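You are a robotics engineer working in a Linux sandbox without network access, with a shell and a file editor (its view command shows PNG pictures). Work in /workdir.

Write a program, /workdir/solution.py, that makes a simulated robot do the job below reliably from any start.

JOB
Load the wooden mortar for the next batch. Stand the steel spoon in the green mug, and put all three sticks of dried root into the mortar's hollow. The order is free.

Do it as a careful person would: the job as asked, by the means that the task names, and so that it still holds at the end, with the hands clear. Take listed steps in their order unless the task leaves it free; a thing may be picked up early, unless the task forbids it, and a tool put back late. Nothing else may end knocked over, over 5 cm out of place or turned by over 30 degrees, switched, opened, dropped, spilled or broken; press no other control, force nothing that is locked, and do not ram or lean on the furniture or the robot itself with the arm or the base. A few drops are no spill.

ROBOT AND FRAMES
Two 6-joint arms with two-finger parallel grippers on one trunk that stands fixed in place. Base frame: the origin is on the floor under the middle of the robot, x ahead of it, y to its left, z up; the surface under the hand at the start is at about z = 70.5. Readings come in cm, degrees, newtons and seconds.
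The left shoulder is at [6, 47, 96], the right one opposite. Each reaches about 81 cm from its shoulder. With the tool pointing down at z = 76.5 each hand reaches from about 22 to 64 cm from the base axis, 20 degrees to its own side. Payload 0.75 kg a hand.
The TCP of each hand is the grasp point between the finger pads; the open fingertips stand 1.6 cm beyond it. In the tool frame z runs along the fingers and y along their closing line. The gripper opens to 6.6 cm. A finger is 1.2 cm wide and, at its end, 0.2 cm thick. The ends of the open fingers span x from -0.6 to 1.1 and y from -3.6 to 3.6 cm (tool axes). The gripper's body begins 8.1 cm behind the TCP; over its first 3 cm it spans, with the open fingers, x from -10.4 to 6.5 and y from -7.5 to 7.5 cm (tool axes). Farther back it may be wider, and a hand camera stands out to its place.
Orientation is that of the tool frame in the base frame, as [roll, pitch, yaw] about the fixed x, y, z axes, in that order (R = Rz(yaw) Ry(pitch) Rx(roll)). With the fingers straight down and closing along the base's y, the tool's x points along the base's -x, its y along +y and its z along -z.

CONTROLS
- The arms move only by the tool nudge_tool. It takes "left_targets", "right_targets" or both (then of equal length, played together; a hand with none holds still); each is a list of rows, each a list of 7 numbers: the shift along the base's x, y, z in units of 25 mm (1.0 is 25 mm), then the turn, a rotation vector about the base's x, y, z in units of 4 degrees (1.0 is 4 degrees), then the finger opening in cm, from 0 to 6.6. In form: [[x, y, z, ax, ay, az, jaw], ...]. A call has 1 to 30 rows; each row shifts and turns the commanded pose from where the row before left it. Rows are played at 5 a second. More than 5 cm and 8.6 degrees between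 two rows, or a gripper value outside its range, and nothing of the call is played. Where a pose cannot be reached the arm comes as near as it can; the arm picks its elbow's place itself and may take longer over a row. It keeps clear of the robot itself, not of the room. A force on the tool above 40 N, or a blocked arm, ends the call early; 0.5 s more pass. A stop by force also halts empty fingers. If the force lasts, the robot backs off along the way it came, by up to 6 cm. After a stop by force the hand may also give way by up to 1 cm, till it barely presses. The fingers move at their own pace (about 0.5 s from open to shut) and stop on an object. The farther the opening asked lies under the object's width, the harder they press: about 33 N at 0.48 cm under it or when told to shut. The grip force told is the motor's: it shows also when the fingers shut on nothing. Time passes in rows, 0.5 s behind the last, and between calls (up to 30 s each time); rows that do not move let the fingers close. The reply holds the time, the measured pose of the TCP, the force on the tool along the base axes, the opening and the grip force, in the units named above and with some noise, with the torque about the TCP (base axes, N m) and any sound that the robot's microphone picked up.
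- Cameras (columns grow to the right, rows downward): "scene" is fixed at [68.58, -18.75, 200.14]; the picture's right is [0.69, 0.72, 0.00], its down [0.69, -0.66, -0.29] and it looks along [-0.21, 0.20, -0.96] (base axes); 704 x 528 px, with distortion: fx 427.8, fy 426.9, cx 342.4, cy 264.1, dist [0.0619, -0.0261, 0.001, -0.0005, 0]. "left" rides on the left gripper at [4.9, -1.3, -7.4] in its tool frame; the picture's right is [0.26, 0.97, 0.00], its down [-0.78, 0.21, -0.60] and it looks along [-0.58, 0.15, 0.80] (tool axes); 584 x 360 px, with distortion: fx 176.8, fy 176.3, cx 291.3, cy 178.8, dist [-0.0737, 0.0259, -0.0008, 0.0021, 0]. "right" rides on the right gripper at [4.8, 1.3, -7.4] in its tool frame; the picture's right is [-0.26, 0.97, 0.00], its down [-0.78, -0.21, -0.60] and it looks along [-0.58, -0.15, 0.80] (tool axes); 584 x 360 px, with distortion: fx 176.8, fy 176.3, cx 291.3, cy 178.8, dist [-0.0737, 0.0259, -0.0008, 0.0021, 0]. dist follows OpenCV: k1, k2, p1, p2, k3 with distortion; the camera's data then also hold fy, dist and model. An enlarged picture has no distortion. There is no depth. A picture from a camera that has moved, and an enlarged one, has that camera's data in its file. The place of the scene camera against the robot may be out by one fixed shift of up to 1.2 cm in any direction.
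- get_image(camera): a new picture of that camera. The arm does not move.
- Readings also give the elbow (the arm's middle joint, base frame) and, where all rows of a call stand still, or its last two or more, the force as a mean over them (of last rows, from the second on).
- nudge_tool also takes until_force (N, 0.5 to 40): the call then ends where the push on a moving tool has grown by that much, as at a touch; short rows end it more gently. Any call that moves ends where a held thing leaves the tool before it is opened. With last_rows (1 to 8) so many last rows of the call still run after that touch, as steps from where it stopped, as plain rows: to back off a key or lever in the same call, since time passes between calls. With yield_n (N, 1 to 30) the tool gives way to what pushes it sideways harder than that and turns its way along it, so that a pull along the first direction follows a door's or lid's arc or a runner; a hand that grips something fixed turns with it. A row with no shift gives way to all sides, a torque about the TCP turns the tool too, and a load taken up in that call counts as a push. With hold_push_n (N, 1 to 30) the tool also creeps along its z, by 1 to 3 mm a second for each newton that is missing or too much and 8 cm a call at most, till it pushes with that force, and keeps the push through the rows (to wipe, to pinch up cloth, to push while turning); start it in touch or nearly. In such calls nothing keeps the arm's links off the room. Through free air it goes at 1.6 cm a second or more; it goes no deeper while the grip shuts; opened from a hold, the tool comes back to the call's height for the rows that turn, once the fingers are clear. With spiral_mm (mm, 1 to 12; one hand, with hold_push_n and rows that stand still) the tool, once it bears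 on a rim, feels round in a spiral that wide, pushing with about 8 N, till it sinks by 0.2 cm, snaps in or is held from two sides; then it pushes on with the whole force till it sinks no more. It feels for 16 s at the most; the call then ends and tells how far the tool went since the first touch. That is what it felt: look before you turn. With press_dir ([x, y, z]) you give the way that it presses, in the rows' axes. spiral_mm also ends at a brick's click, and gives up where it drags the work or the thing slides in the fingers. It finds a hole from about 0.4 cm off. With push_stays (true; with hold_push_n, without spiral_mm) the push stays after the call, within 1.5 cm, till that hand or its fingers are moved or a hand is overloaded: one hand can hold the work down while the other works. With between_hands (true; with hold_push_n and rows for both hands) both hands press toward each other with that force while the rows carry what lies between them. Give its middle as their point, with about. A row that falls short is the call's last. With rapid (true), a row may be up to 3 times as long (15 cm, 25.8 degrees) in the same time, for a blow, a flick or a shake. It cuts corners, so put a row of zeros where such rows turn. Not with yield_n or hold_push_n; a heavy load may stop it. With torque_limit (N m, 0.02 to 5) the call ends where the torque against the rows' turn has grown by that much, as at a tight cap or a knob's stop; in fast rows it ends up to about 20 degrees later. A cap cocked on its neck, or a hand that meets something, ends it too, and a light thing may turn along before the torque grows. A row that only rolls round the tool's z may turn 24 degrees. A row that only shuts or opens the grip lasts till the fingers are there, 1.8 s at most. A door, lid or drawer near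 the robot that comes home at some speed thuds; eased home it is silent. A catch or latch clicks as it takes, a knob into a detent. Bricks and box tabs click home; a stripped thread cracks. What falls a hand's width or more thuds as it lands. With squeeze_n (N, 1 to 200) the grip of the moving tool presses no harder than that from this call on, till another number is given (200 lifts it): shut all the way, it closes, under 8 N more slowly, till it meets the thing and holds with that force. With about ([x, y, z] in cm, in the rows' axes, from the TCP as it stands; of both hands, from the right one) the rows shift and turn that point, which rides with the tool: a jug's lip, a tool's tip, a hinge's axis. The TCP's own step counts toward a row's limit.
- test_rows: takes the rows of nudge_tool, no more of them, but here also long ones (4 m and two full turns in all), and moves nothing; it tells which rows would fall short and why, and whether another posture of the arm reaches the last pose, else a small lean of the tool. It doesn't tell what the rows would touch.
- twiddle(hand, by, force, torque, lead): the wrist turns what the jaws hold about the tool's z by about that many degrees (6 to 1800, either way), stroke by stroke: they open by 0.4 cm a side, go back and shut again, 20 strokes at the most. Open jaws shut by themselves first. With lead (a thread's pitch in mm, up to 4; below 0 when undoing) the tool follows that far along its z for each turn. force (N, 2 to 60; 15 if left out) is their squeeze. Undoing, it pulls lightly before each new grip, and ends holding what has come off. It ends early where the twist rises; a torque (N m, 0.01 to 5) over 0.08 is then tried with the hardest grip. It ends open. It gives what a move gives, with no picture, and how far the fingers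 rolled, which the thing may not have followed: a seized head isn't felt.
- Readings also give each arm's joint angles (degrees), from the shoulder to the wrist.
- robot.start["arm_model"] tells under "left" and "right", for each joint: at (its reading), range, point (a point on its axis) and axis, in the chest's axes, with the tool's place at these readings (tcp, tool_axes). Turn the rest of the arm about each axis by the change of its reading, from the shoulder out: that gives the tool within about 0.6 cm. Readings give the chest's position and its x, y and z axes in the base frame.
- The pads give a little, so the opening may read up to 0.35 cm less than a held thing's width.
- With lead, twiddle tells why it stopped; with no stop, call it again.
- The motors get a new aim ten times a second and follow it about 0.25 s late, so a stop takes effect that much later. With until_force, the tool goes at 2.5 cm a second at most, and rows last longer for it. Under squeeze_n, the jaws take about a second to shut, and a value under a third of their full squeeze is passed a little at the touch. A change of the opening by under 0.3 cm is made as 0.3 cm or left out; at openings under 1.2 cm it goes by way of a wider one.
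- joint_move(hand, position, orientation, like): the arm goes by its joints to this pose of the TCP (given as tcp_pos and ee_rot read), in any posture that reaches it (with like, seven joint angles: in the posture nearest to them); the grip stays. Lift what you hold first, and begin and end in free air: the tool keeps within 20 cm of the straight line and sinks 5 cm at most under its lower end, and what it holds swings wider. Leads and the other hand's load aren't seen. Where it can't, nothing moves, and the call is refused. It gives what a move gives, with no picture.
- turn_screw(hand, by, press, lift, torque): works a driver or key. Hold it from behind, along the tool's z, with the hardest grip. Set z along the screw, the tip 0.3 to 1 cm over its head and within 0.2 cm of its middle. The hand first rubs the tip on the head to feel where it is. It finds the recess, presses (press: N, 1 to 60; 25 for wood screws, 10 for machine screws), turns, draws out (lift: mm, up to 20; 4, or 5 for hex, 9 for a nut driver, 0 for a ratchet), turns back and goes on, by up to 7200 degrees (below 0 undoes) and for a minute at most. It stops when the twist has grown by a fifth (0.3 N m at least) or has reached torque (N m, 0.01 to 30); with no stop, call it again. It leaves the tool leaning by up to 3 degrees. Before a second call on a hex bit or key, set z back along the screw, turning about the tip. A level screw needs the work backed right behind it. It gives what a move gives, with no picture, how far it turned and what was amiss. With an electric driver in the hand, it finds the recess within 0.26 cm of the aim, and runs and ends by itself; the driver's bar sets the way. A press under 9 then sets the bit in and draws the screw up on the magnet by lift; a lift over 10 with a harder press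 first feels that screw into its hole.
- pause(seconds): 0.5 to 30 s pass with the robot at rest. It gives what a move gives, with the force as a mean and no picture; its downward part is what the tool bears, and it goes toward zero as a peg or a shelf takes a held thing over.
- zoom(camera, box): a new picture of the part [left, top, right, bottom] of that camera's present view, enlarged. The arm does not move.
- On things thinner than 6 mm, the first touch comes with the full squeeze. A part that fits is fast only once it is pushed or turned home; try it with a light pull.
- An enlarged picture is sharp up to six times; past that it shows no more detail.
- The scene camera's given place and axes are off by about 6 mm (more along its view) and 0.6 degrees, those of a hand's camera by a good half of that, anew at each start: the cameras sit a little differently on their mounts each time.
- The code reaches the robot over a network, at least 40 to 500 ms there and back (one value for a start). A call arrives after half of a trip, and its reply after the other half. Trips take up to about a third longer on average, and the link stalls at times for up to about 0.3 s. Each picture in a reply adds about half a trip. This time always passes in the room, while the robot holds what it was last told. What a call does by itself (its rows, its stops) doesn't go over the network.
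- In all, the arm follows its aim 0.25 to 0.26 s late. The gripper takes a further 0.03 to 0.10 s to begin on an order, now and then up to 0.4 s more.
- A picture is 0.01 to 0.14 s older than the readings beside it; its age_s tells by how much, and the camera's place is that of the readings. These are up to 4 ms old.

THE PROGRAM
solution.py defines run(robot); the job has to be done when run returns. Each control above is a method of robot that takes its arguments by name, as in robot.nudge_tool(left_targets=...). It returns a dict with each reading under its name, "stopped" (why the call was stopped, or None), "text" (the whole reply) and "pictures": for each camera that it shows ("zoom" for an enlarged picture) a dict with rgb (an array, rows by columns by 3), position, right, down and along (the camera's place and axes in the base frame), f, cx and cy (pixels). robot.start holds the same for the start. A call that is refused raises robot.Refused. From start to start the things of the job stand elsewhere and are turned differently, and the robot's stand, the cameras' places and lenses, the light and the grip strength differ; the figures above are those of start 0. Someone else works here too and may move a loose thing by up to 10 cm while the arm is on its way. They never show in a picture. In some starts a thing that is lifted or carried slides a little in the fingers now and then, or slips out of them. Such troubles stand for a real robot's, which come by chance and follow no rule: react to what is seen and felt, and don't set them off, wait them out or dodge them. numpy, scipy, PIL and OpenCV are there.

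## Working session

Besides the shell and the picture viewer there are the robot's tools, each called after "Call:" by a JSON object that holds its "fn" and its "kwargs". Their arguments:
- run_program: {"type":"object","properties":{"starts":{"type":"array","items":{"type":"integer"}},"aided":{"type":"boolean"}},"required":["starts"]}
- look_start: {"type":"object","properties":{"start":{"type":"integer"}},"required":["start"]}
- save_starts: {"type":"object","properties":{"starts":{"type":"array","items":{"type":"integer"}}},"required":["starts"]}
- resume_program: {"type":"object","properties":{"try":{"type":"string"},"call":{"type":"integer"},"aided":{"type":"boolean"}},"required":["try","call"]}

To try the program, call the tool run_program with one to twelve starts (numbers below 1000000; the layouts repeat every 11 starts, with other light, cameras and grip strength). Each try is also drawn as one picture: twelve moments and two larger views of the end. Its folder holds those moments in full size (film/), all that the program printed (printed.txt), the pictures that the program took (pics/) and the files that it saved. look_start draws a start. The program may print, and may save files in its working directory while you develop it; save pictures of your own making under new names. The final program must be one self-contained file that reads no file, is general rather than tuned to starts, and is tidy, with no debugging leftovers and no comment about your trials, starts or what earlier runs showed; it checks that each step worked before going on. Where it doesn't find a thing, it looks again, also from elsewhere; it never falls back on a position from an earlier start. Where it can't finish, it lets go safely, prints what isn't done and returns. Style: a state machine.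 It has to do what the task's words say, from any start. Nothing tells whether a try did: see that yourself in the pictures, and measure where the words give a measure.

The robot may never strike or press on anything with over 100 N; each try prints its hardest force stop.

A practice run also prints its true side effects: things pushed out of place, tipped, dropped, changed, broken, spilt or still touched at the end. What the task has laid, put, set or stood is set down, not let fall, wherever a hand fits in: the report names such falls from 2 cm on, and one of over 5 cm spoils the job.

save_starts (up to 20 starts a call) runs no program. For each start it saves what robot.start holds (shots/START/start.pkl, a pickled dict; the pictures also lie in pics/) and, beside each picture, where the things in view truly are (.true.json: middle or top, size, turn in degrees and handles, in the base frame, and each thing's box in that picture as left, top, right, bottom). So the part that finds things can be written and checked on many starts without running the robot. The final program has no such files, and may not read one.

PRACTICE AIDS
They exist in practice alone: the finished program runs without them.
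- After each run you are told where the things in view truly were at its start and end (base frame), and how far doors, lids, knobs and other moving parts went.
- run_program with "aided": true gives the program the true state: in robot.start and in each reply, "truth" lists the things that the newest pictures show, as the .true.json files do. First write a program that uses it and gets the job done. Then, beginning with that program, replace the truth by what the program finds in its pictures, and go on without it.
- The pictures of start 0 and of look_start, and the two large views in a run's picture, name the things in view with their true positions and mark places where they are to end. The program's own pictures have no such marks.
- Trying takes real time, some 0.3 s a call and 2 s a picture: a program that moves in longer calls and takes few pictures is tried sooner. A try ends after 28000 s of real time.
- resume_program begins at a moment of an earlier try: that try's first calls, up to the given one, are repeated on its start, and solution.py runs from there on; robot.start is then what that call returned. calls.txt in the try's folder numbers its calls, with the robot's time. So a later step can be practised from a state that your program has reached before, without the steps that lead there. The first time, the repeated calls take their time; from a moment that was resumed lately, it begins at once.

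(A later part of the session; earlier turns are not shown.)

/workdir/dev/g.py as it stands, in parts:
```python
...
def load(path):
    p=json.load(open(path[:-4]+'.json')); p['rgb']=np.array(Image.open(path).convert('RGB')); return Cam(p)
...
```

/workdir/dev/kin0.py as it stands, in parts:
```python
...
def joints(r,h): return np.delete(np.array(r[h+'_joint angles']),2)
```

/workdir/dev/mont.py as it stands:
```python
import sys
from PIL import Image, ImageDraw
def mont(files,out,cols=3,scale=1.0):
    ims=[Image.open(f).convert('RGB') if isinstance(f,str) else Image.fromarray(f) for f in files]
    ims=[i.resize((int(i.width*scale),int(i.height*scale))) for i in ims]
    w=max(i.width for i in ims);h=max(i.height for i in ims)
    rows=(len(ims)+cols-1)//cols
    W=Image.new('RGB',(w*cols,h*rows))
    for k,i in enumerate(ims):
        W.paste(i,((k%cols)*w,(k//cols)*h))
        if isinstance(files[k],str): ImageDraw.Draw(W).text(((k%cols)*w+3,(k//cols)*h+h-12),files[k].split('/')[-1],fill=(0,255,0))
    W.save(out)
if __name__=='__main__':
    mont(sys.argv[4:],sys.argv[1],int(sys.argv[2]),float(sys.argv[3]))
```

View /workdir/v/a.png

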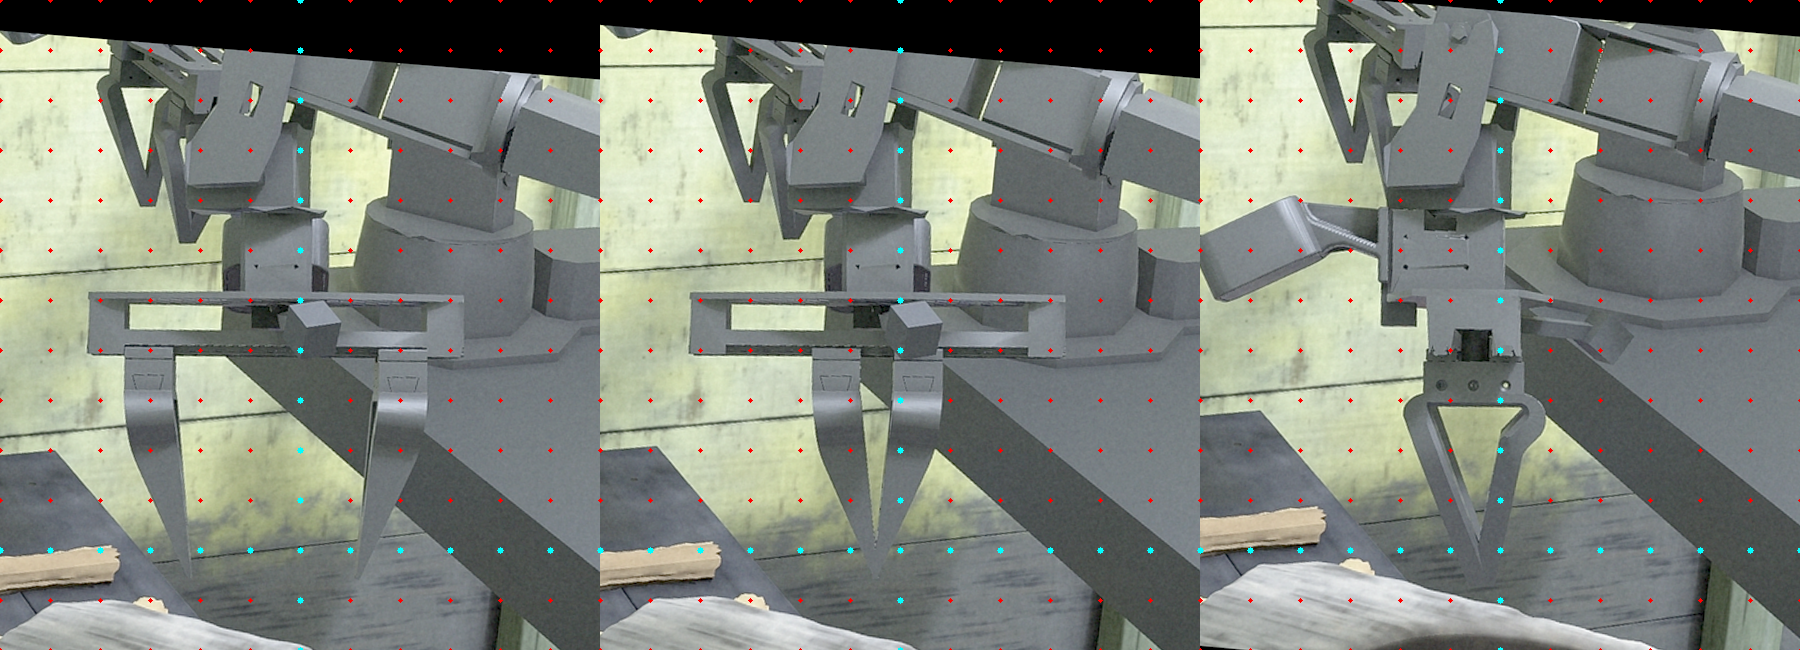

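```bash
mkdir -p /workdir/dev/parts && cd /workdir && cat > dev/parts/a_geometry.py <<'EOF'
"""Stand the spoon in the mug and lay the three sticks of root into the mortar's hollow.

Lengths are in cm, angles in degrees, poses are 4 x 4 matrices in the robot's base frame.
"""
import itertools
import math
from dataclasses import dataclass, field

import cv2
import numpy as np
from scipy import ndimage
from scipy.optimize import least_squares, minimize
from scipy.spatial.transform import Rotation

TABLE = 70.5
OPEN = 6.6
UP = np.array([0.0, 0.0, 1.0])
DOWN = np.diag([-1.0, 1.0, -1.0])


class Trouble(Exception):
    """A step did not work; the state machine decides how to go on."""


# ---------------------------------------------------------------------------------- geometry

def rot(axis, angle):
    """Rotation about the x (0), y (1) or z (2) axis."""
    c, s = math.cos(math.radians(angle)), math.sin(math.radians(angle))
    i, j = (axis + 1) % 3, (axis + 2) % 3
    turn = np.eye(3)
    turn[i, i], turn[i, j], turn[j, i], turn[j, j] = c, -s, s, c
    return turn


def turn_of(vector):
    return Rotation.from_rotvec(vector, degrees=True).as_matrix()


def vector_of(turn):
    return Rotation.from_matrix(turn).as_rotvec(degrees=True)


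def pose(position=(0, 0, 0), turn=np.eye(3)):
    result = np.eye(4)
    result[:3, :3], result[:3, 3] = turn, position
    return result


def apply(frame, points):
    return np.asarray(points) @ frame[:3, :3].T + frame[:3, 3]


def inverse(frame):
    return pose(-frame[:3, :3].T @ frame[:3, 3], frame[:3, :3].T)


def shifted(frame, by):
    return pose(frame[:3, 3] + by, frame[:3, :3])


def difference(start, end):
    """Shift and rotation vector, in the base axes, that lead from one pose to another."""
    return end[:3, 3] - start[:3, 3], vector_of(end[:3, :3] @ start[:3, :3].T)


def moved(frame, shift, turn):
    return pose(frame[:3, 3] + shift, turn_of(turn) @ frame[:3, :3])


def norm(vector):
    return np.linalg.norm(vector, axis=-1)


def unit(vector):
    return vector / np.maximum(norm(vector), 1e-9)[..., None]


def heading(vector):
    return math.degrees(math.atan2(vector[1], vector[0]))


def hand_turn(yaw, pitch=0.0, roll=0.0):
    """Fingers down and facing yaw, then swung forward by pitch and to the left by roll."""
    return rot(2, yaw) @ rot(0, roll) @ rot(1, -pitch) @ DOWN
EOF
cat > dev/parts/b_arm.py <<'EOF'


# -------------------------------------------------------------------------------------- arms

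LAST_LINK_TO_TOOL = np.array([[0.0, 0.0, 1.0], [0.0, 1.0, 0.0], [-1.0, 0.0, 0.0]])
ELBOW_KINK = 11.22
LEAST_WRIST_BEND = 14.0


class Arm:
    """Kinematics and state of one arm. Its true joint angles are the readings plus offset."""

    def __init__(self, name, start):
        model = start["arm_model"][name]
        points = np.array(model["point"])
        self.name = name
        self.sign = 1.0 if name == "right" else -1.0
        self.shoulder = points[1] + np.round(start["chest position"], 1)
        self.upper, self.fore = norm(points[3] - points[1]), norm(points[5] - points[3])
        self.hand = norm(np.array(model["tcp"]) - points[5])
        self.low, self.high = np.delete(np.array(model["range"]), 2, axis=0).T + [[7.0], [-7.0]]
        self.low[4] = LEAST_WRIST_BEND
        self.offset = np.zeros(6)
        self.mount = np.eye(4)
        self.jaw = OPEN
        self.load = None
        self.update(start)
        self.aim = self.reading

    def update(self, reply):
        name = self.name
        self.reading = pose(reply[name + "_tcp_pos"],
                            Rotation.from_euler("xyz", reply[name + "_ee_rot"], degrees=True).as_matrix())
        self.angles = np.delete(np.array(reply[name + "_joint angles"], float), 2)
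        self.width = reply[name + "_grip_width"]
        self.force = np.array(reply[name + "_ft_force"])

    def chain(self, q):
        """Elbow, wrist and tool pose at the joint angles q."""
        waist = rot(2, self.sign * q[0])
        elbow = self.shoulder + (waist @ rot(1, q[1] + ELBOW_KINK - 90))[:, 0] * self.upper
        forearm = waist @ rot(1, q[1] + q[2] - 90)
        wrist = elbow + forearm[:, 0] * self.fore
        tool = forearm @ rot(0, self.sign * q[3]) @ rot(1, q[4]) @ rot(0, self.sign * q[5]) @ LAST_LINK_TO_TOOL
        return elbow, wrist, pose(wrist + tool[:, 2] * self.hand, tool)

    def forward(self, q):
        return self.chain(q)[2]

    def solve(self, tool, spare=0.6):
        """Joint angles for a tool pose with elbow up and wrist bent down, or None."""
        wrist = tool[:3, 3] - tool[:3, 2] * self.hand - self.shoulder
        reach, a, b = math.sqrt(wrist @ wrist), self.upper, self.fore
        if not 18.0 < reach < a + b - spare:
            return None
        waist = heading(wrist)
        rise = math.degrees(math.asin(wrist[2] / reach) + math.acos((a * a + reach**2 - b * b) / (2 * a * reach)))
        shoulder = 90 - ELBOW_KINK - rise
        elbow = 180 + ELBOW_KINK - math.degrees(math.acos((a * a + b * b - reach**2) / (2 * a * b)))
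        rest = (rot(2, waist) @ rot(1, shoulder + elbow - 90)).T @ tool[:3, :3] @ LAST_LINK_TO_TOOL.T
        bend = math.degrees(math.acos(min(1.0, max(-1.0, rest[0, 0]))))
        q = np.array([self.sign * waist, shoulder, elbow, self.sign * heading((-rest[2, 0], rest[1, 0])),
                      bend, self.sign * heading((rest[0, 2], rest[0, 1]))])
        return q if (q > self.low).all() and (q < self.high).all() and abs(q[3]) < 100 else None

    def correction(self, angles, offset):
        """What carries a pose as read at these joint readings to where it truly is."""
        return self.forward(angles + offset) @ inverse(self.forward(angles))

    @property
    def q(self):
        return self.angles + self.offset

    @property
    def tool(self):
        return self.correction(self.angles, self.offset) @ self.reading

    def line(self, q, goal, step):
        """Joint angles along a straight move of the tool from the posture q, or None."""
        start = self.forward(q)
        shift, turn = difference(start, goal)
        count = max(1, math.ceil(max(norm(shift) / step, norm(turn) / (2.5 * step))))
        path = []
        for k in range(1, count + 1):
            path.append(self.solve(moved(start, shift * k / count, turn * k / count), spare=0.1))
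            if path[-1] is None or np.abs(path[-1] - q).max() > 60:
                return None
            q = path[-1]
        return path

    def sweep(self, q, goal, step):
        """Joint angles along a move that is straight in the joints."""
        far = norm(self.forward(goal)[:3, 3] - self.forward(q)[:3, 3])
        count = max(1, math.ceil(max(far / step, np.abs(goal - q).max() / (2.0 * step))))
        return [q + (goal - q) * k / count for k in range(1, count + 1)]


class Robot:
    """The controls, with the arms' commanded and measured poses kept up to date."""

    def __init__(self, link):
        self.link = link
        self.left, self.right = Arm("left", link.start), Arm("right", link.start)
        self.arms = (self.left, self.right)

    def other(self, arm):
        return self.left if arm is self.right else self.right

    def note(self, reply):
        for arm in self.arms:
            arm.update(reply)
        return reply

    def play(self, aims, **options):
        """Lead each arm through its list of (commanded pose, opening); return why it stopped, if it did."""
        rows = {}
        for arm, steps in aims.items():
            rows[arm] = []
            for aim, jaw in steps:
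                shift, turn = difference(arm.aim, aim)
                parts = max(1, math.ceil(max(norm(shift) / 4.5, norm(turn) / 8.0)))
                rows[arm] += [[*map(float, shift / parts / 2.5), *map(float, turn / parts / 4.0), float(jaw)]] * parts
                arm.aim, arm.jaw = aim, jaw
        count = max(map(len, rows.values()))
        for arm in rows:
            rows[arm] += [[0.0] * 6 + [float(arm.jaw)]] * (count - len(rows[arm]))
        for first in range(0, count, 30):
            targets = {arm.name + "_targets": rows[arm][first:first + 30] for arm in rows}
            reply = self.note(self.link.nudge_tool(**targets, **options))
            if reply["stopped"]:
                for arm in rows:
                    arm.aim = arm.reading
                return str(reply["stopped"])
        return None

    def follow(self, paths, jaw=None, **options):
        """Follow paths of true joint angles."""
        return self.play({arm: [(arm.forward(q - arm.offset), arm.jaw if jaw is None else jaw) for q in path]
                          for arm, path in paths.items()}, **options)

    def pause(self, seconds):
        self.note(self.link.pause(seconds=seconds))

    def picture(self, arm):
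        return View(self.link.get_image(camera=arm.name)["pictures"][arm.name], arm, self.other(arm))
EOF
cat > dev/parts/c_view.py <<'EOF'


# ----------------------------------------------------------------------------------- cameras

# Corners of a finger's pieces in the tool's axes: x, y beyond half the opening, z.
FINGER = (
    np.array([[x, y, z] for z, xs, ys in ((1.6, (-0.6, 0.9), (0.0, 0.3)), (-3.9, (-2.3, 2.3), (0.5, 2.5)))
              for x in xs for y in ys]),
    np.array([[x, y, z] for z, xs, ys in ((-3.9, (-2.3, 2.3), (0.5, 2.5)), (-4.8, (-2.9, 2.9), (0.6, 2.7)),
                                          (-5.9, (-2.8, 2.8), (0.6, 2.7)), (-7.8, (-2.0, 2.0), (0.6, 2.7)))
              for x in xs for y in ys]),
)


class View:
    """One picture of a hand camera, with the camera's pose corrected by the arm's calibration."""

    def __init__(self, picture, arm, other):
        self.rgb = np.ascontiguousarray(picture["rgb"], dtype=np.uint8)
        self.size = self.rgb.shape[1::-1]
        self.focal = np.array([picture["f"], picture.get("fy", picture["f"])], float)
        self.centre = np.array([picture["cx"], picture["cy"]], float)
        self.distortion = np.array(picture.get("dist", np.zeros(5)), float)
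        u, _, vt = np.linalg.svd(np.array([picture["right"], picture["down"], picture["along"]], float).T)
        self.reading = pose(picture["position"], u @ vt)
        self.arm, self.angles = arm, arm.angles
        self.free = self.beside_fingers(inverse(self.reading) @ arm.reading, arm.width)
        self.place()

    def placed(self, offset, mount):
        return self.arm.correction(self.angles, offset) @ self.reading @ mount

    def place(self):
        self.frame = self.placed(self.arm.offset, self.arm.mount)
        self.eye = self.frame[:3, 3]

    def pixels(self, local):
        """Pixel positions of points given in the camera's axes."""
        depth = np.maximum(local[..., 2], 1e-3)
        x, y = np.clip(local[..., 0] / depth, -6, 6), np.clip(local[..., 1] / depth, -6, 6)
        k1, k2, p1, p2, k3 = self.distortion
        r2 = np.minimum(x * x + y * y, 5.0)
        gain = 1 + r2 * (k1 + r2 * (k2 + r2 * k3))
        return np.stack([x * gain + 2 * p1 * x * y + p2 * (r2 + 2 * x * x),
                         y * gain + 2 * p2 * x * y + p1 * (r2 + 2 * y * y)], -1) * self.focal + self.centre

    def project(self, points):
        local = (points - self.eye) @ self.frame[:3, :3]
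        return np.where(local[..., 2:] > 1.0, self.pixels(local), -1000.0)

    def directions(self, pixels):
        """Lines of sight of pixels in the camera's axes, with a depth of 1."""
        matrix = np.array([[self.focal[0], 0, self.centre[0]], [0, self.focal[1], self.centre[1]], [0, 0, 1]])
        flat = cv2.undistortPointsIter(np.asarray(pixels, float).reshape(-1, 1, 2), matrix, self.distortion,
                                       None, None, (3, 40, 1e-6)).reshape(-1, 2)
        return np.column_stack([flat, np.ones(len(flat))])

    def beside_fingers(self, tool, width):
        """Mask of the pixels that the hand's own fingers leave free."""
        mask = np.full(self.size[::-1], 255, np.uint8)
        for side, piece in itertools.product((-1, 1), FINGER):
            corners = (piece + [0, width / 2, 0]) * [1, side, 1]
            grown = (corners[:, None] + 0.3 * np.vstack([np.eye(3), -np.eye(3)])).reshape(-1, 3)
            outline = cv2.convexHull(self.pixels(apply(tool, grown)).astype(np.int32))
            cv2.fillConvexPoly(mask, outline, 0)
        return mask


def keypoints(view):
    grey = cv2.createCLAHE(2.0, (6, 4)).apply(cv2.cvtColor(view.rgb, cv2.COLOR_RGB2GRAY))
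    mask = cv2.erode(view.free, np.ones((9, 9), np.uint8))
    points, looks = cv2.SIFT_create(1200, contrastThreshold=0.012, enable_precise_upscale=True).detectAndCompute(grey, mask)
    if len(points) < 20:
        return None
    return view.directions([point.pt for point in points]), np.sqrt(looks / looks.sum(1, keepdims=True))


def matches(first, second):
    """Lines of sight in two pictures that show the same points."""
    similar = first[1] @ second[1].T
    best = np.argpartition(-similar, 1, axis=1)[:, :2]
    distance = np.sqrt(np.maximum(2 - 2 * np.take_along_axis(similar, best, 1), 0))
    good = distance[:, 0] < 0.75 * distance[:, 1]
    a, b = first[0][good], second[0][best[good, 0]]
    if len(a) < 15:
        return None
    _, inliers = cv2.findEssentialMat(a[:, :2].copy(), b[:, :2].copy(), np.eye(3), cv2.RANSAC, 0.999, 0.006)
    if inliers is None or inliers.sum() < 12:
        return None
    keep = np.flatnonzero(inliers)
    keep = keep[np.linspace(0, len(keep) - 1, min(len(keep), 120)).astype(int)]
    return unit(a[keep]), unit(b[keep])


def calibrate(arms, views):
    """Find the joints' offsets and the cameras' mounts under which the pictures agree.

    Lines of sight of the same point have to meet, and those of the table have to meet at its height.
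    Returns the share of the matches that agree in the end.
    """
    found = [keypoints(view) for view in views]
    pairs = [(i, j, matches(found[i], found[j])) for i, j in itertools.combinations(range(len(views)), 2)
             if found[i] and found[j]]
    pairs = [pair for pair in pairs if pair[2]]
    if len(pairs) < len(views):
        return 0.0
    first, second = (np.concatenate([[pair[k]] * len(pair[2][0]) for pair in pairs]) for k in (0, 1))
    sight = [np.vstack([pair[2][k] for pair in pairs]) for k in (0, 1)]
    spread = np.tile([1.5, 0.4, 0.4, 3.0, 2.0, 2.0, 0.2, 0.2, 0.2, 0.25, 0.25, 0.25], len(arms))

    def unpack(x):
        return {arm: (part[:6], pose(part[6:9], turn_of(part[9:])))
                for arm, part in zip(arms, (x * spread).reshape(-1, 12))}

    def meet(x):
        """Angle by which each two lines of sight miss, where they meet, and how sharp its height is."""
        guess = unpack(x)
        frames = np.array([view.placed(*guess[view.arm]) for view in views])
        a, b = (np.einsum("nij,nj->ni", frames[k, :3, :3], rays) for k, rays in zip((first, second), sight))
        base = frames[second, :3, 3] - frames[first, :3, 3]
        across_a, across_b = np.cross(base, a), np.cross(base, b)
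        miss = (across_a * b).sum(1) / np.sqrt((across_a**2 + across_b**2).sum(1) + 1e-6)
        normal = np.cross(a, b)
        sine = np.maximum(norm(normal), 1e-4)
        far = (across_b * normal).sum(1) / sine**2
        return miss, frames[first, :3, 3] + a * far[:, None], np.abs(far * a[:, 2]) / sine + 1.0

    def residuals(x, weight, on_table):
        miss, point, blur = meet(x)
        return np.concatenate([miss * weight, (point[:, 2] - TABLE) / blur * on_table, x])

    x = np.zeros(len(spread))
    for tolerance, band in ((0.03, 0), (0.012, 0), (0.006, 0), (0.003, 0), (0.003, 2.0), (0.002, 1.0),
                            (0.002, 0.5), (0.002, 0.3), (0.002, 0.3), (0.002, 0.3)):
        miss, point, blur = meet(x)
        weight = 120.0 / (1 + (miss / tolerance)**2)
        height = point[:, 2] - TABLE
        near = (blur < 200) & (np.abs(height) < 3) & (point[:, 0] > 25) & (point[:, 0] < 90) & (np.abs(point[:, 1]) < 60)
        on_table = weight * near / (1 + (height / band)**2) if band else 0.0
        now = residuals(x, weight, on_table)
        slopes = np.column_stack([(residuals(x + 1e-3 * step, weight, on_table) - now) / 1e-3 for step in np.eye(len(x))])
        x = x - np.linalg.solve(slopes.T @ slopes, slopes.T @ now)
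    for arm, (offset, mount) in unpack(x).items():
        arm.offset, arm.mount = offset, mount
    for view in views:
        view.place()
    return float(np.mean(np.abs(meet(x)[0]) < 0.004))
EOF
cat > dev/logger.py <<'EOF'


import pickle as _pickle, time as _time, traceback as _tb
class _Log:
    def __init__(s, link):
        s.link=link; s.start=link.start; s.Refused=link.Refused; s.calls=[('start',{},link.start)]
    def __getattr__(s,name):
        f=getattr(s.link,name)
        def call(**kw):
            r=f(**kw); s.calls.append((name,kw,r)); return r
        return call
_run=run
_NOTES=open('notes.txt','w')
_LOG=None
def dbg(*a):
    n=len(_LOG.calls)-1 if _LOG else 0
    with np.printoptions(precision=2,suppress=True,linewidth=200): print(f'[{n}]',*a,file=_NOTES,flush=True)
def run(link):
    global _LOG
    _LOG=L=_Log(link); t=_time.process_time()
    try: _run(L)
    finally:
        dbg('cpu',_time.process_time()-t)
        _pickle.dump(L.calls,open('log.pkl','wb'))
EOF
python3 - <<'EOF'
import sys; sys.path.insert(0,'/workdir/dev')
src=''.join(open(f'/workdir/dev/parts/{p}').read() for p in ('a_geometry.py','b_arm.py','c_view.py'))
exec(src)
import pickle,time
from mont import mont
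np.set_printoptions(precision=2,suppress=True,linewidth=200)
for s in (0,1,14):
    st=pickle.load(open(f'shots/{s}/start.pkl','rb'))
    L=[e for e in pickle.load(open(f'runs/003_start{s}/log.pkl','rb')) if e['cam'] in('left','right')]
    for name,sel in (('all',range(44)),('sub',[0,3,6,11,12,17,24,26,29,35,38,40]),('sub2',[0,2,5,6,7,11,17,20,24,26,29,31,35,38,40,43])):
        A={h:Arm(h,st) for h in('left','right')}; V=[]
        for i in sel:
            e=L[i]; A[e['cam']].update(e['r']); V.append(View(e['pic'],A[e['cam']],None))
        t=time.time(); sh=calibrate(list(A.values()),V)
        print(s,name,round(sh,2),round(time.time()-t,1),'L',A['left'].offset,A['left'].mount[:3,3],'R',A['right'].offset,A['right'].mount[:3,3])
        if name=='all': ref={h:(A[h].offset,A[h].mount) for h in A}
        else:
            D=np.array([np.r_[difference(A[e['cam']].forward(np.delete(e['r'][e['cam']+'_joint angles'],2)+ref[e['cam']][0]),A[e['cam']].forward(np.delete(e['r'][e['cam']+'_joint angles'],2)+A[e['cam']].offset))] for e in L])
            print('    tcp diff max',abs(D).max(0))
ims=[]
for v in (V[0],V[9]):
    im=v.rgb.copy(); im=(255*(im/255)**.6).astype(np.uint8); cv2.drawContours(im,cv2.findContours(v.free,1,1)[0],-1,(255,0,0)); ims.append(im)
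mont(ims,'v/a.png',2)
EOF
```

```text
0 all 0.96 7.5 L [-0.89  0.11 -0.17  1.55  1.23  0.03] [-0.05  0.02  0.01] R [ 1.86  0.16 -0.04 -4.61 -1.62 -2.69] [-0.08 -0.06 -0.34]
0 sub 0.97 1.0 L [-0.85  0.05 -0.05  1.5   1.21  0.08] [ 0.01  0.01 -0.  ] R [ 2.07  0.08  0.05 -4.64 -1.7  -2.45] [-0.05 -0.11 -0.14]
    tcp diff max [0.16 0.15 0.03 0.11 0.18 0.06]
0 sub2 0.96 1.5 L [-0.93  0.04 -0.05  1.52  1.24  0.01] [-0.02  0.01  0.01] R [ 2.11  0.08  0.03 -4.61 -1.63 -2.5 ] [-0.02 -0.06 -0.1 ]
    tcp diff max [0.21 0.17 0.04 0.07 0.12 0.09]
1 all 0.96 7.5 L [ 1.54 -0.02  0.17 -2.73 -0.95  2.21] [-0.18 -0.   -0.48] R [-0.54  0.13 -0.15 -0.43  2.63 -0.07] [-0.03 -0.1  -0.18]
1 sub 0.96 1.1 L [ 1.65 -0.11 -0.09 -2.7  -0.7   2.2 ] [-0.09 -0.05 -0.2 ] R [-0.42  0.13  0.05 -0.48  2.42  0.17] [-0.   -0.05 -0.09]
    tcp diff max [0.1  0.12 0.25 0.1  0.14 0.16]
1 sub2 0.97 1.5 L [ 1.58 -0.07 -0.01 -2.72 -0.83  2.1 ] [-0.14 -0.04 -0.23] R [-0.57  0.09  0.01 -0.42  2.54  0.01] [ 0.02 -0.04 -0.08]
    tcp diff max [0.07 0.06 0.16 0.08 0.11 0.15]
14 all 0.96 6.9 L [ 1.36  0.44 -0.28 -3.87 -2.11 -0.69] [0.08 0.1  0.04] R [ 0.44  0.34 -0.29 -1.49 -1.17  0.34] [-0.19  0.01  0.18]
14 sub 0.96 1.0 L [ 1.39  0.21  0.02 -3.84 -2.1  -0.61] [0.06 0.01 0.05] R [ 0.5   0.26 -0.01 -1.44 -1.27  0.37] [-0.17  0.01  0.09]
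    tcp diff max [0.16 0.08 0.1  0.05 0.12 0.07]
14 sub2 0.96 1.4 L [ 1.39  0.23  0.01 -3.86 -2.14 -0.59] [0.08 0.01 0.03] R [ 0.6   0.17 -0.03 -1.48 -1.26  0.44] [-0.17  0.03  0.15]
    tcp diff max [0.17 0.12 0.03 0.03 0.09 0.11]
```

View /workdir/v/a.png

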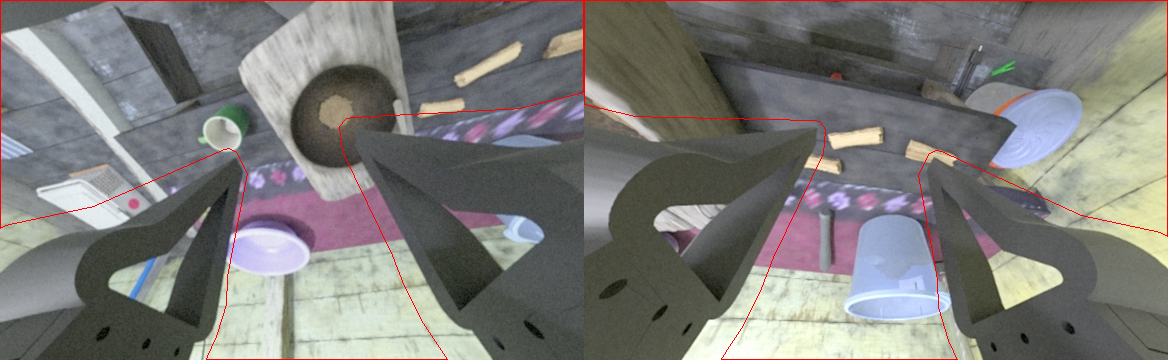

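```bash
cd /workdir && python3 - <<'EOF'
import re
p='dev/parts/c_view.py'; s=open(p).read()
a=s.index('FINGER = ('); b=s.index('class View')
s=s[:a]+'''FINGER_SECTIONS = ((1.6, 0.55, 0.0, 0.25), (-3.6, 2.0, 0.5, 2.1), (-5.2, 2.75, 0.6, 2.55), (-7.8, 2.0, 0.6, 2.7))
FINGER = np.array([[[x, y, z] for x in (-half, half) for y in (inner, outer)] for z, half, inner, outer in FINGER_SECTIONS])


'''+s[b:]
s=s.replace("# Corners of a finger's pieces in the tool's axes: x, y beyond half the opening, z.","# Cross sections of a finger in the tool's axes: z, half width in x, inner and outer y beyond half the opening.")
s=s.replace('''        for side, piece in itertools.product((-1, 1), FINGER):
            corners = (piece + [0, width / 2, 0]) * [1, side, 1]
            grown = (corners[:, None] + 0.3 *''','''        for side, k in itertools.product((-1, 1), range(len(FINGER) - 1)):
            corners = (FINGER[k:k + 2].reshape(-1, 3) + [0, width / 2, 0]) * [1, side, 1]
            grown = (corners[:, None] + 0.25 *''')
open(p,'w').write(s)
EOF
cat > dev/t_data.py <<'EOF'

SURVEY = (
    ((36, 42, 106, 0, 0), (38, -46, 108, 0, 0)),
    ((32, 16, 110, 0, 0), (42, -38, 98, -20, 15)),
    ((46, 8, 104, 0, 0), (34, -36, 104, 70, 10)),
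    ((36, 2, 104, -50, 15), (44, -34, 108, 0, -5)),
    ((40, 28, 106, 10, 22), (32, -22, 110, 0, 0)),
    ((40, 32, 97, -80, 0), (46, -12, 104, 10, 5)),
    ((36, 34, 95, 0, 0), (38, -4, 104, 60, 15)),
)
def zoom(robot, arm, view, points):
    px=view.project(np.array(points,float)); lo=px.min(0); hi=px.max(0)
    c=(lo+hi)/2; w=max((hi-lo)[0],(hi-lo)[1]*584/360,100); w=min(w,584); half=np.array([w,w*360/584])/2
    c=np.clip(c,half,np.array([584,360])-half)
    robot.link.zoom(camera=arm.name,box=[int(a) for a in np.r_[c-half,c+half]])
def settle(robot,arm,goal):
    for k in range(5):
        sh,tu=difference(arm.tool,goal); dbg('settle',k,sh,tu)
        if norm(sh)<0.12 and norm(tu)<1: break
        robot.play({arm:[(moved(arm.aim,sh,tu),arm.jaw)]})
def run(link):
    robot=Robot(link); views=[]
    for pair in SURVEY:
        paths={}
        for arm,(x,y,z,yaw,pitch) in zip(robot.arms,pair):
            q=arm.solve(pose((x,y,z),hand_turn(yaw,pitch)))
            paths[arm]=arm.sweep(arm.solve(arm.aim),q,4.0)
        dbg(robot.follow(paths))
        views+=[robot.picture(a) for a in robot.arms]
    dbg(calibrate(robot.arms,views),[a.offset for a in robot.arms])
    T={}
    for c in link.calls:
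        for t in c[2].get('truth',[]): T[(t['name'],tuple(t['centre']))]=t
    sticks=[t for t in T.values() if 'stick' in t['name']]; T={t['name']:t for t in T.values()}
    def go(arm,P,jaw=OPEN):
        q=arm.solve(P)
        if q is None: dbg('skip'); return False
        dbg(robot.follow({arm:arm.sweep(arm.q,q,3.0)},jaw=jaw)); return True
    def aimed(arm,target,yaw,pitch,roll,dist):
        R=hand_turn(yaw,pitch,roll); d=R@unit(np.array([-0.12,0,1]))
        return pose(target-d*dist-R@[4.86,1.3*arm.sign,-7.4],R)
    sp=T['steel spoon']; c=np.array(sp['centre']); yaw=sp['yaw']; ax=rot(2,yaw)[:,0]
    R=robot.right; L=robot.left
    go(L,pose((34,38,104),DOWN))
    for dy,pitch,roll in ((90,0,0),(90,35,0),(90,-25,0),(90,0,25),(90,0,-25),(-90,0,0),(-90,35,0),(-90,-25,0),(0,0,0),(0,0,30),(0,0,-30)):
        P=aimed(R,c,yaw+dy,pitch,roll,23)
        if go(R,P):
            v=robot.picture(R); zoom(robot,R,v,[c+ax*11+k*2.5*np.cross(ax,UP) for k in (-1,1)]+[c-ax*11+k*2.5*np.cross(ax,UP) for k in (-1,1)])
    P=pose((40,-25,94),hand_turn(0)); go(R,P); settle(robot,R,P)
    P=pose((42,-20,90),hand_turn(-50,25)); go(R,P); settle(robot,R,P)
    go(R,pose((40,-25,98),hand_turn(0)),jaw=0); robot.pause(0.5); robot.picture(R)
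    go(R,pose((40,-30,100),hand_turn(0)),jaw=3); robot.pause(0.5); robot.picture(R)
    c=np.array(T['mug']['centre'])+[0,0,4.8]
    if go(R,aimed(R,c,0,0,0,25)): v=robot.picture(R); zoom(robot,R,v,[c+8,c-8])
    go(R,pose((34,-38,104),DOWN))
    for t in sticks:
        c=np.array(t['centre'])
        if go(L,aimed(L,c,0,0,0,30)): v=robot.picture(L); zoom(robot,L,v,[c+[6,6,0],c-[6,6,0]])
    P=pose((36,28,86),hand_turn(0)); go(L,P); settle(robot,L,P)
    P=pose((40,0,92),hand_turn(-55,25)); go(L,shifted(P,[0,5,6])); go(L,P); settle(robot,L,P)
EOF
cat dev/parts/{a_geometry,b_arm,c_view}.py dev/t_data.py dev/logger.py > solution.py
```

```text
(no output)
```

Call:
{"fn": "run_program", "kwargs": {"starts": [6,8], "aided": true}}

```text
start 6: the program crashed; ended at 6 s after 6 calls; force stops 0; side effects: none; picture: runs/004_start6/film.png
truly, at the start (base frame, cm): steel spoon middle [53.7, -18.8, 83.8], turned -85.0 degrees; mug middle [45.0, -37.6, 75.2], turned 7.0 degrees; phone stand middle [95.2, 63.9, 89.5], turned 139.0 degrees; stick of dried root middle [36.6, 14.0, 71.6], turned -10.0 degrees; wooden mortar middle [43.6, -10.1, 76.7], turned -85.0 degrees; stick of dried root middle [47.0, 14.0, 71.7], turned -90.0 degrees; stick of dried root middle [35.7, 33.7, 71.6], turned 78.0 degrees
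truly, at the end (base frame, cm): steel spoon middle [53.7, -18.8, 83.8], turned -85.0 degrees; mug middle [45.0, -37.6, 75.2], turned 7.0 degrees; phone stand middle [95.2, 63.9, 89.5], turned 139.0 degrees; stick of dried root middle [36.6, 14.0, 71.6], turned -10.0 degrees; wooden mortar middle [43.6, -10.1, 76.7], turned -85.0 degrees; stick of dried root middle [47.0, 14.0, 71.7], turned -90.0 degrees; stick of dried root middle [35.7, 33.7, 71.6], turned 78.0 degrees; flat brush middle [63.5, -52.5, 71.3], turned -62.0 degrees
Traceback (most recent call last):
  File "solution.py", line 453, in run
    try: _run(L)
         ~~~~^^^
  File "solution.py", line 399, in run
    paths[arm]=arm.sweep(arm.solve(arm.aim),q,4.0)
               ~~~~~~~~~^^^^^^^^^^^^^^^^^^^^^^^^^^
  File "solution.py", line 178, in sweep
    far = norm(self.forward(goal)[:3, 3] - self.forward(q)[:3, 3])
               ~~~~~~~~~~~~^^^^^^
  File "solution.py", line 133, in forward
    return self.chain(q)[2]
           ~~~~~~~~~~^^^
  File "solution.py", line 125, in chain
    waist = rot(2, self.sign * q[0])
                               ~^^^
TypeError: 'NoneType' object is not subscriptable

start 8: the program crashed; ended at 7 s after 6 calls; force stops 0; side effects: none; picture: runs/004_start8/film.png
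truly, at the start (base frame, cm): steel spoon middle [51.1, -3.6, 83.8], turned -5.0 degrees; mug middle [45.0, -38.4, 75.2], turned 84.0 degrees; phone stand middle [81.8, 81.5, 89.5], turned -80.0 degrees; stick of dried root middle [37.1, 19.2, 71.6], turned 69.0 degrees; wooden mortar middle [40.9, -12.1, 76.7], turned -5.0 degrees; stick of dried root middle [46.5, 25.8, 71.7], turned -140.0 degrees; stick of dried root middle [43.0, 40.9, 71.6], turned -105.0 degrees
truly, at the end (base frame, cm): steel spoon middle [51.1, -3.6, 83.8], turned -5.0 degrees; mug middle [45.0, -38.4, 75.2], turned 84.0 degrees; phone stand middle [81.8, 81.5, 89.5], turned -80.0 degrees; stick of dried root middle [37.1, 19.2, 71.6], turned 69.0 degrees; wooden mortar middle [40.9, -12.1, 76.7], turned -5.0 degrees; stick of dried root middle [46.5, 25.8, 71.7], turned -140.0 degrees; stick of dried root middle [43.0, 40.9, 71.6], turned -105.0 degrees; flat brush middle [63.5, -42.5, 71.3], turned -62.0 degrees; bristles of the flat brush middle [69.0, -53.0, 71.3], turned to 1.3 degrees (shut -45.0, open 45.0)
truly, parts that move: bristles of the flat brush turns from -45 (shut) to 45 (open) degrees: 1.3 at the start, 1.3 to 1.3 on the way, 1.3 at the end
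Traceback (most recent call last):
  File "solution.py", line 453, in run
    try: _run(L)
         ~~~~^^^
  File "solution.py", line 399, in run
    paths[arm]=arm.sweep(arm.solve(arm.aim),q,4.0)
               ~~~~~~~~~^^^^^^^^^^^^^^^^^^^^^^^^^^
  File "solution.py", line 178, in sweep
    far = norm(self.forward(goal)[:3, 3] - self.forward(q)[:3, 3])
               ~~~~~~~~~~~~^^^^^^
  File "solution.py", line 133, in forward
    return self.chain(q)[2]
           ~~~~~~~~~~^^^
  File "solution.py", line 125, in chain
    waist = rot(2, self.sign * q[0])
                               ~^^^
TypeError: 'NoneType' object is not subscriptable
```

```bash
cd /workdir && sed -i 's/((46, 8, 104, 0, 0), (34/((44, 14, 103, 0, 0), (34/; s/(46, -12, 104, 10, 5)/(46, -16, 104, 10, 5)/; s/(38, -4, 104, 60, 15)/(38, -6, 103, 60, 15)/;s/(36, 2, 104, -50, 15)/(36, 4, 103, -50, 15)/' dev/t_data.py && cat dev/parts/{a_geometry,b_arm,c_view}.py dev/t_data.py > /tmp/x.py && cat dev/parts/{a_geometry,b_arm,c_view}.py dev/t_data.py dev/logger.py > solution.py && python3 - <<'EOF'
exec(open('/tmp/x.py').read())
import pickle
st=pickle.load(open('shots/0/start.pkl','rb'))
for pair in SURVEY:
    print([ (lambda q: None if q is None else q.round())(Arm(h,st).solve(pose(p[:3],hand_turn(*p[3:])))) for h,p in zip(('left','right'),pair)])
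EOF
```

```text
[array([  9., -10., 102.,  -0.,  89.,   9.]), array([ 2., -7., 95.,  0., 93.,  2.])]
[array([ 50.,  10.,  70.,  -0., 100.,  50.]), array([ 19.,  -3., 111., -11.,  61.,  43.])]
[array([41., 31., 50., -0., 98., 41.]), array([ 16., -15., 110.,   8.,  79., -55.])]
[array([56., 23., 65., -1., 77.,  6.]), array([ 18.,  12.,  71.,   2., 102.,  18.])]
[array([ 37.,  -5.,  98., -17.,  72.,  51.]), array([44.,  1., 82.,  0., 98., 44.])]
[array([ 24.,   5., 102.,  -0.,  74., -56.]), array([39., 28., 54., -2., 94., 28.])]
[array([ 23.,  -2., 114.,  -0.,  68.,  23.]), array([51., 22., 66.,  2., 77., -9.])]
```

Call:
{"fn": "run_program", "kwargs": {"starts": [6,8], "aided": true}}

```text
start 6: the program ran to its end; ended at 106 s after 79 calls; force stops 0; side effects: none; picture: runs/005_start6/film.png
truly, at the start (base frame, cm): steel spoon middle [53.7, -18.8, 83.8], turned -85.0 degrees; mug middle [45.0, -37.6, 75.2], turned 7.0 degrees; phone stand middle [95.2, 63.9, 89.5], turned 139.0 degrees; stick of dried root middle [36.6, 14.0, 71.6], turned -10.0 degrees; wooden mortar middle [43.6, -10.1, 76.7], turned -85.0 degrees; stick of dried root middle [47.0, 14.0, 71.7], turned -90.0 degrees; stick of dried root middle [35.7, 33.7, 71.6], turned 78.0 degrees
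truly, at the end (base frame, cm): steel spoon middle [53.7, -18.8, 83.8], turned -85.0 degrees; mug middle [45.0, -37.6, 75.2], turned 7.0 degrees; phone stand middle [95.2, 63.9, 89.5], turned 139.0 degrees; stick of dried root middle [36.6, 14.0, 71.6], turned -10.0 degrees; wooden mortar middle [43.6, -10.1, 76.7], turned -85.0 degrees; stick of dried root middle [47.0, 14.0, 71.7], turned -90.0 degrees; stick of dried root middle [35.7, 33.7, 71.6], turned 78.0 degrees
truly, parts that move: bristles of the flat brush turns from -45 (shut) to 45 (open) degrees: 1.3 at the start, 1.3 to 1.3 on the way, 1.3 at the end

start 8: the program ran to its end; ended at 101 s after 77 calls; force stops 0; side effects: none; picture: runs/005_start8/film.png
truly, at the start (base frame, cm): steel spoon middle [51.1, -3.6, 83.8], turned -5.0 degrees; mug middle [45.0, -38.4, 75.2], turned 84.0 degrees; phone stand middle [81.8, 81.5, 89.5], turned -80.0 degrees; stick of dried root middle [37.1, 19.2, 71.6], turned 69.0 degrees; wooden mortar middle [40.9, -12.1, 76.7], turned -5.0 degrees; stick of dried root middle [46.5, 25.8, 71.7], turned -140.0 degrees; stick of dried root middle [43.0, 40.9, 71.6], turned -105.0 degrees
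truly, at the end (base frame, cm): steel spoon middle [51.1, -3.6, 83.8], turned -5.0 degrees; mug middle [45.0, -38.4, 75.2], turned 84.0 degrees; phone stand middle [81.8, 81.5, 89.5], turned -80.0 degrees; stick of dried root middle [37.1, 19.2, 71.6], turned 69.0 degrees; wooden mortar middle [40.9, -12.1, 76.7], turned -5.0 degrees; stick of dried root middle [46.5, 25.8, 71.7], turned -140.0 degrees; stick of dried root middle [43.0, 40.9, 71.6], turned -105.0 degrees
truly, parts that move: bristles of the flat brush turns from -45 (shut) to 45 (open) degrees: 1.3 at the start, 1.3 to 1.3 on the way, 1.3 at the end
```

```bash
cd /workdir; cat runs/005_start6/notes.txt | grep -v '] None'; python3 dev/mont.py v/a.png 3 1 $(ls runs/005_start6/pics/*zoom.png | head -15)
```

```text
[21] 0.9797027908662559 [array([-0.03, -0.28, -0.03,  1.75, -1.65, -0.01]), array([-0.47,  0.06,  0.04, -0.58,  0.47, -2.03])]
[22] skip
[25] skip
[28] skip
[31] skip
[41] skip
[42] settle 0 [ 0.15  0.08 -0.06] [1.19 0.32 0.05]
[43] settle 1 [ 0.08  0.15 -0.02] [ 0.27 -0.26 -0.06]
[44] settle 2 [0.06 0.14 0.03] [ 0.16 -0.25 -0.06]
[45] settle 3 [-0.02  0.06 -0.  ] [-0.03 -0.05 -0.06]
[46] settle 0 [ 0.19  0.38 -0.09] [ 1.27 -0.96  0.3 ]
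[47] settle 1 [-0.1  -0.07 -0.05] [ 0.46 -0.09  0.15]
[48] settle 2 [-0.18 -0.17 -0.02] [0.16 0.14 0.09]
[49] settle 3 [0.15 0.09 0.65] [ 0.3  -0.21  0.04]
[50] settle 4 [0.25 0.17 0.59] [ 0.58 -0.57  0.15]
[71] settle 0 [ 0.14 -0.04 -1.08] [0.93 0.63 0.05]
[72] settle 1 [ 0.29 -0.11  0.36] [-0.29 -0.37  0.04]
[73] settle 2 [ 0.15 -0.03  0.28] [-0.19 -0.17  0.04]
[74] settle 3 [-0.06 -0.02  0.11] [-0.18 -0.17  0.05]
[75] settle 4 [-0.11 -0.02  0.1 ] [-0.08 -0.07  0.05]
[78] settle 0 [ 0.23 -0.63 -0.21] [-0.08 -1.41  0.57]
[79] settle 1 [0.07 0.03 0.09] [-0.06  0.1   0.01]
[79] cpu 2.878909466
```

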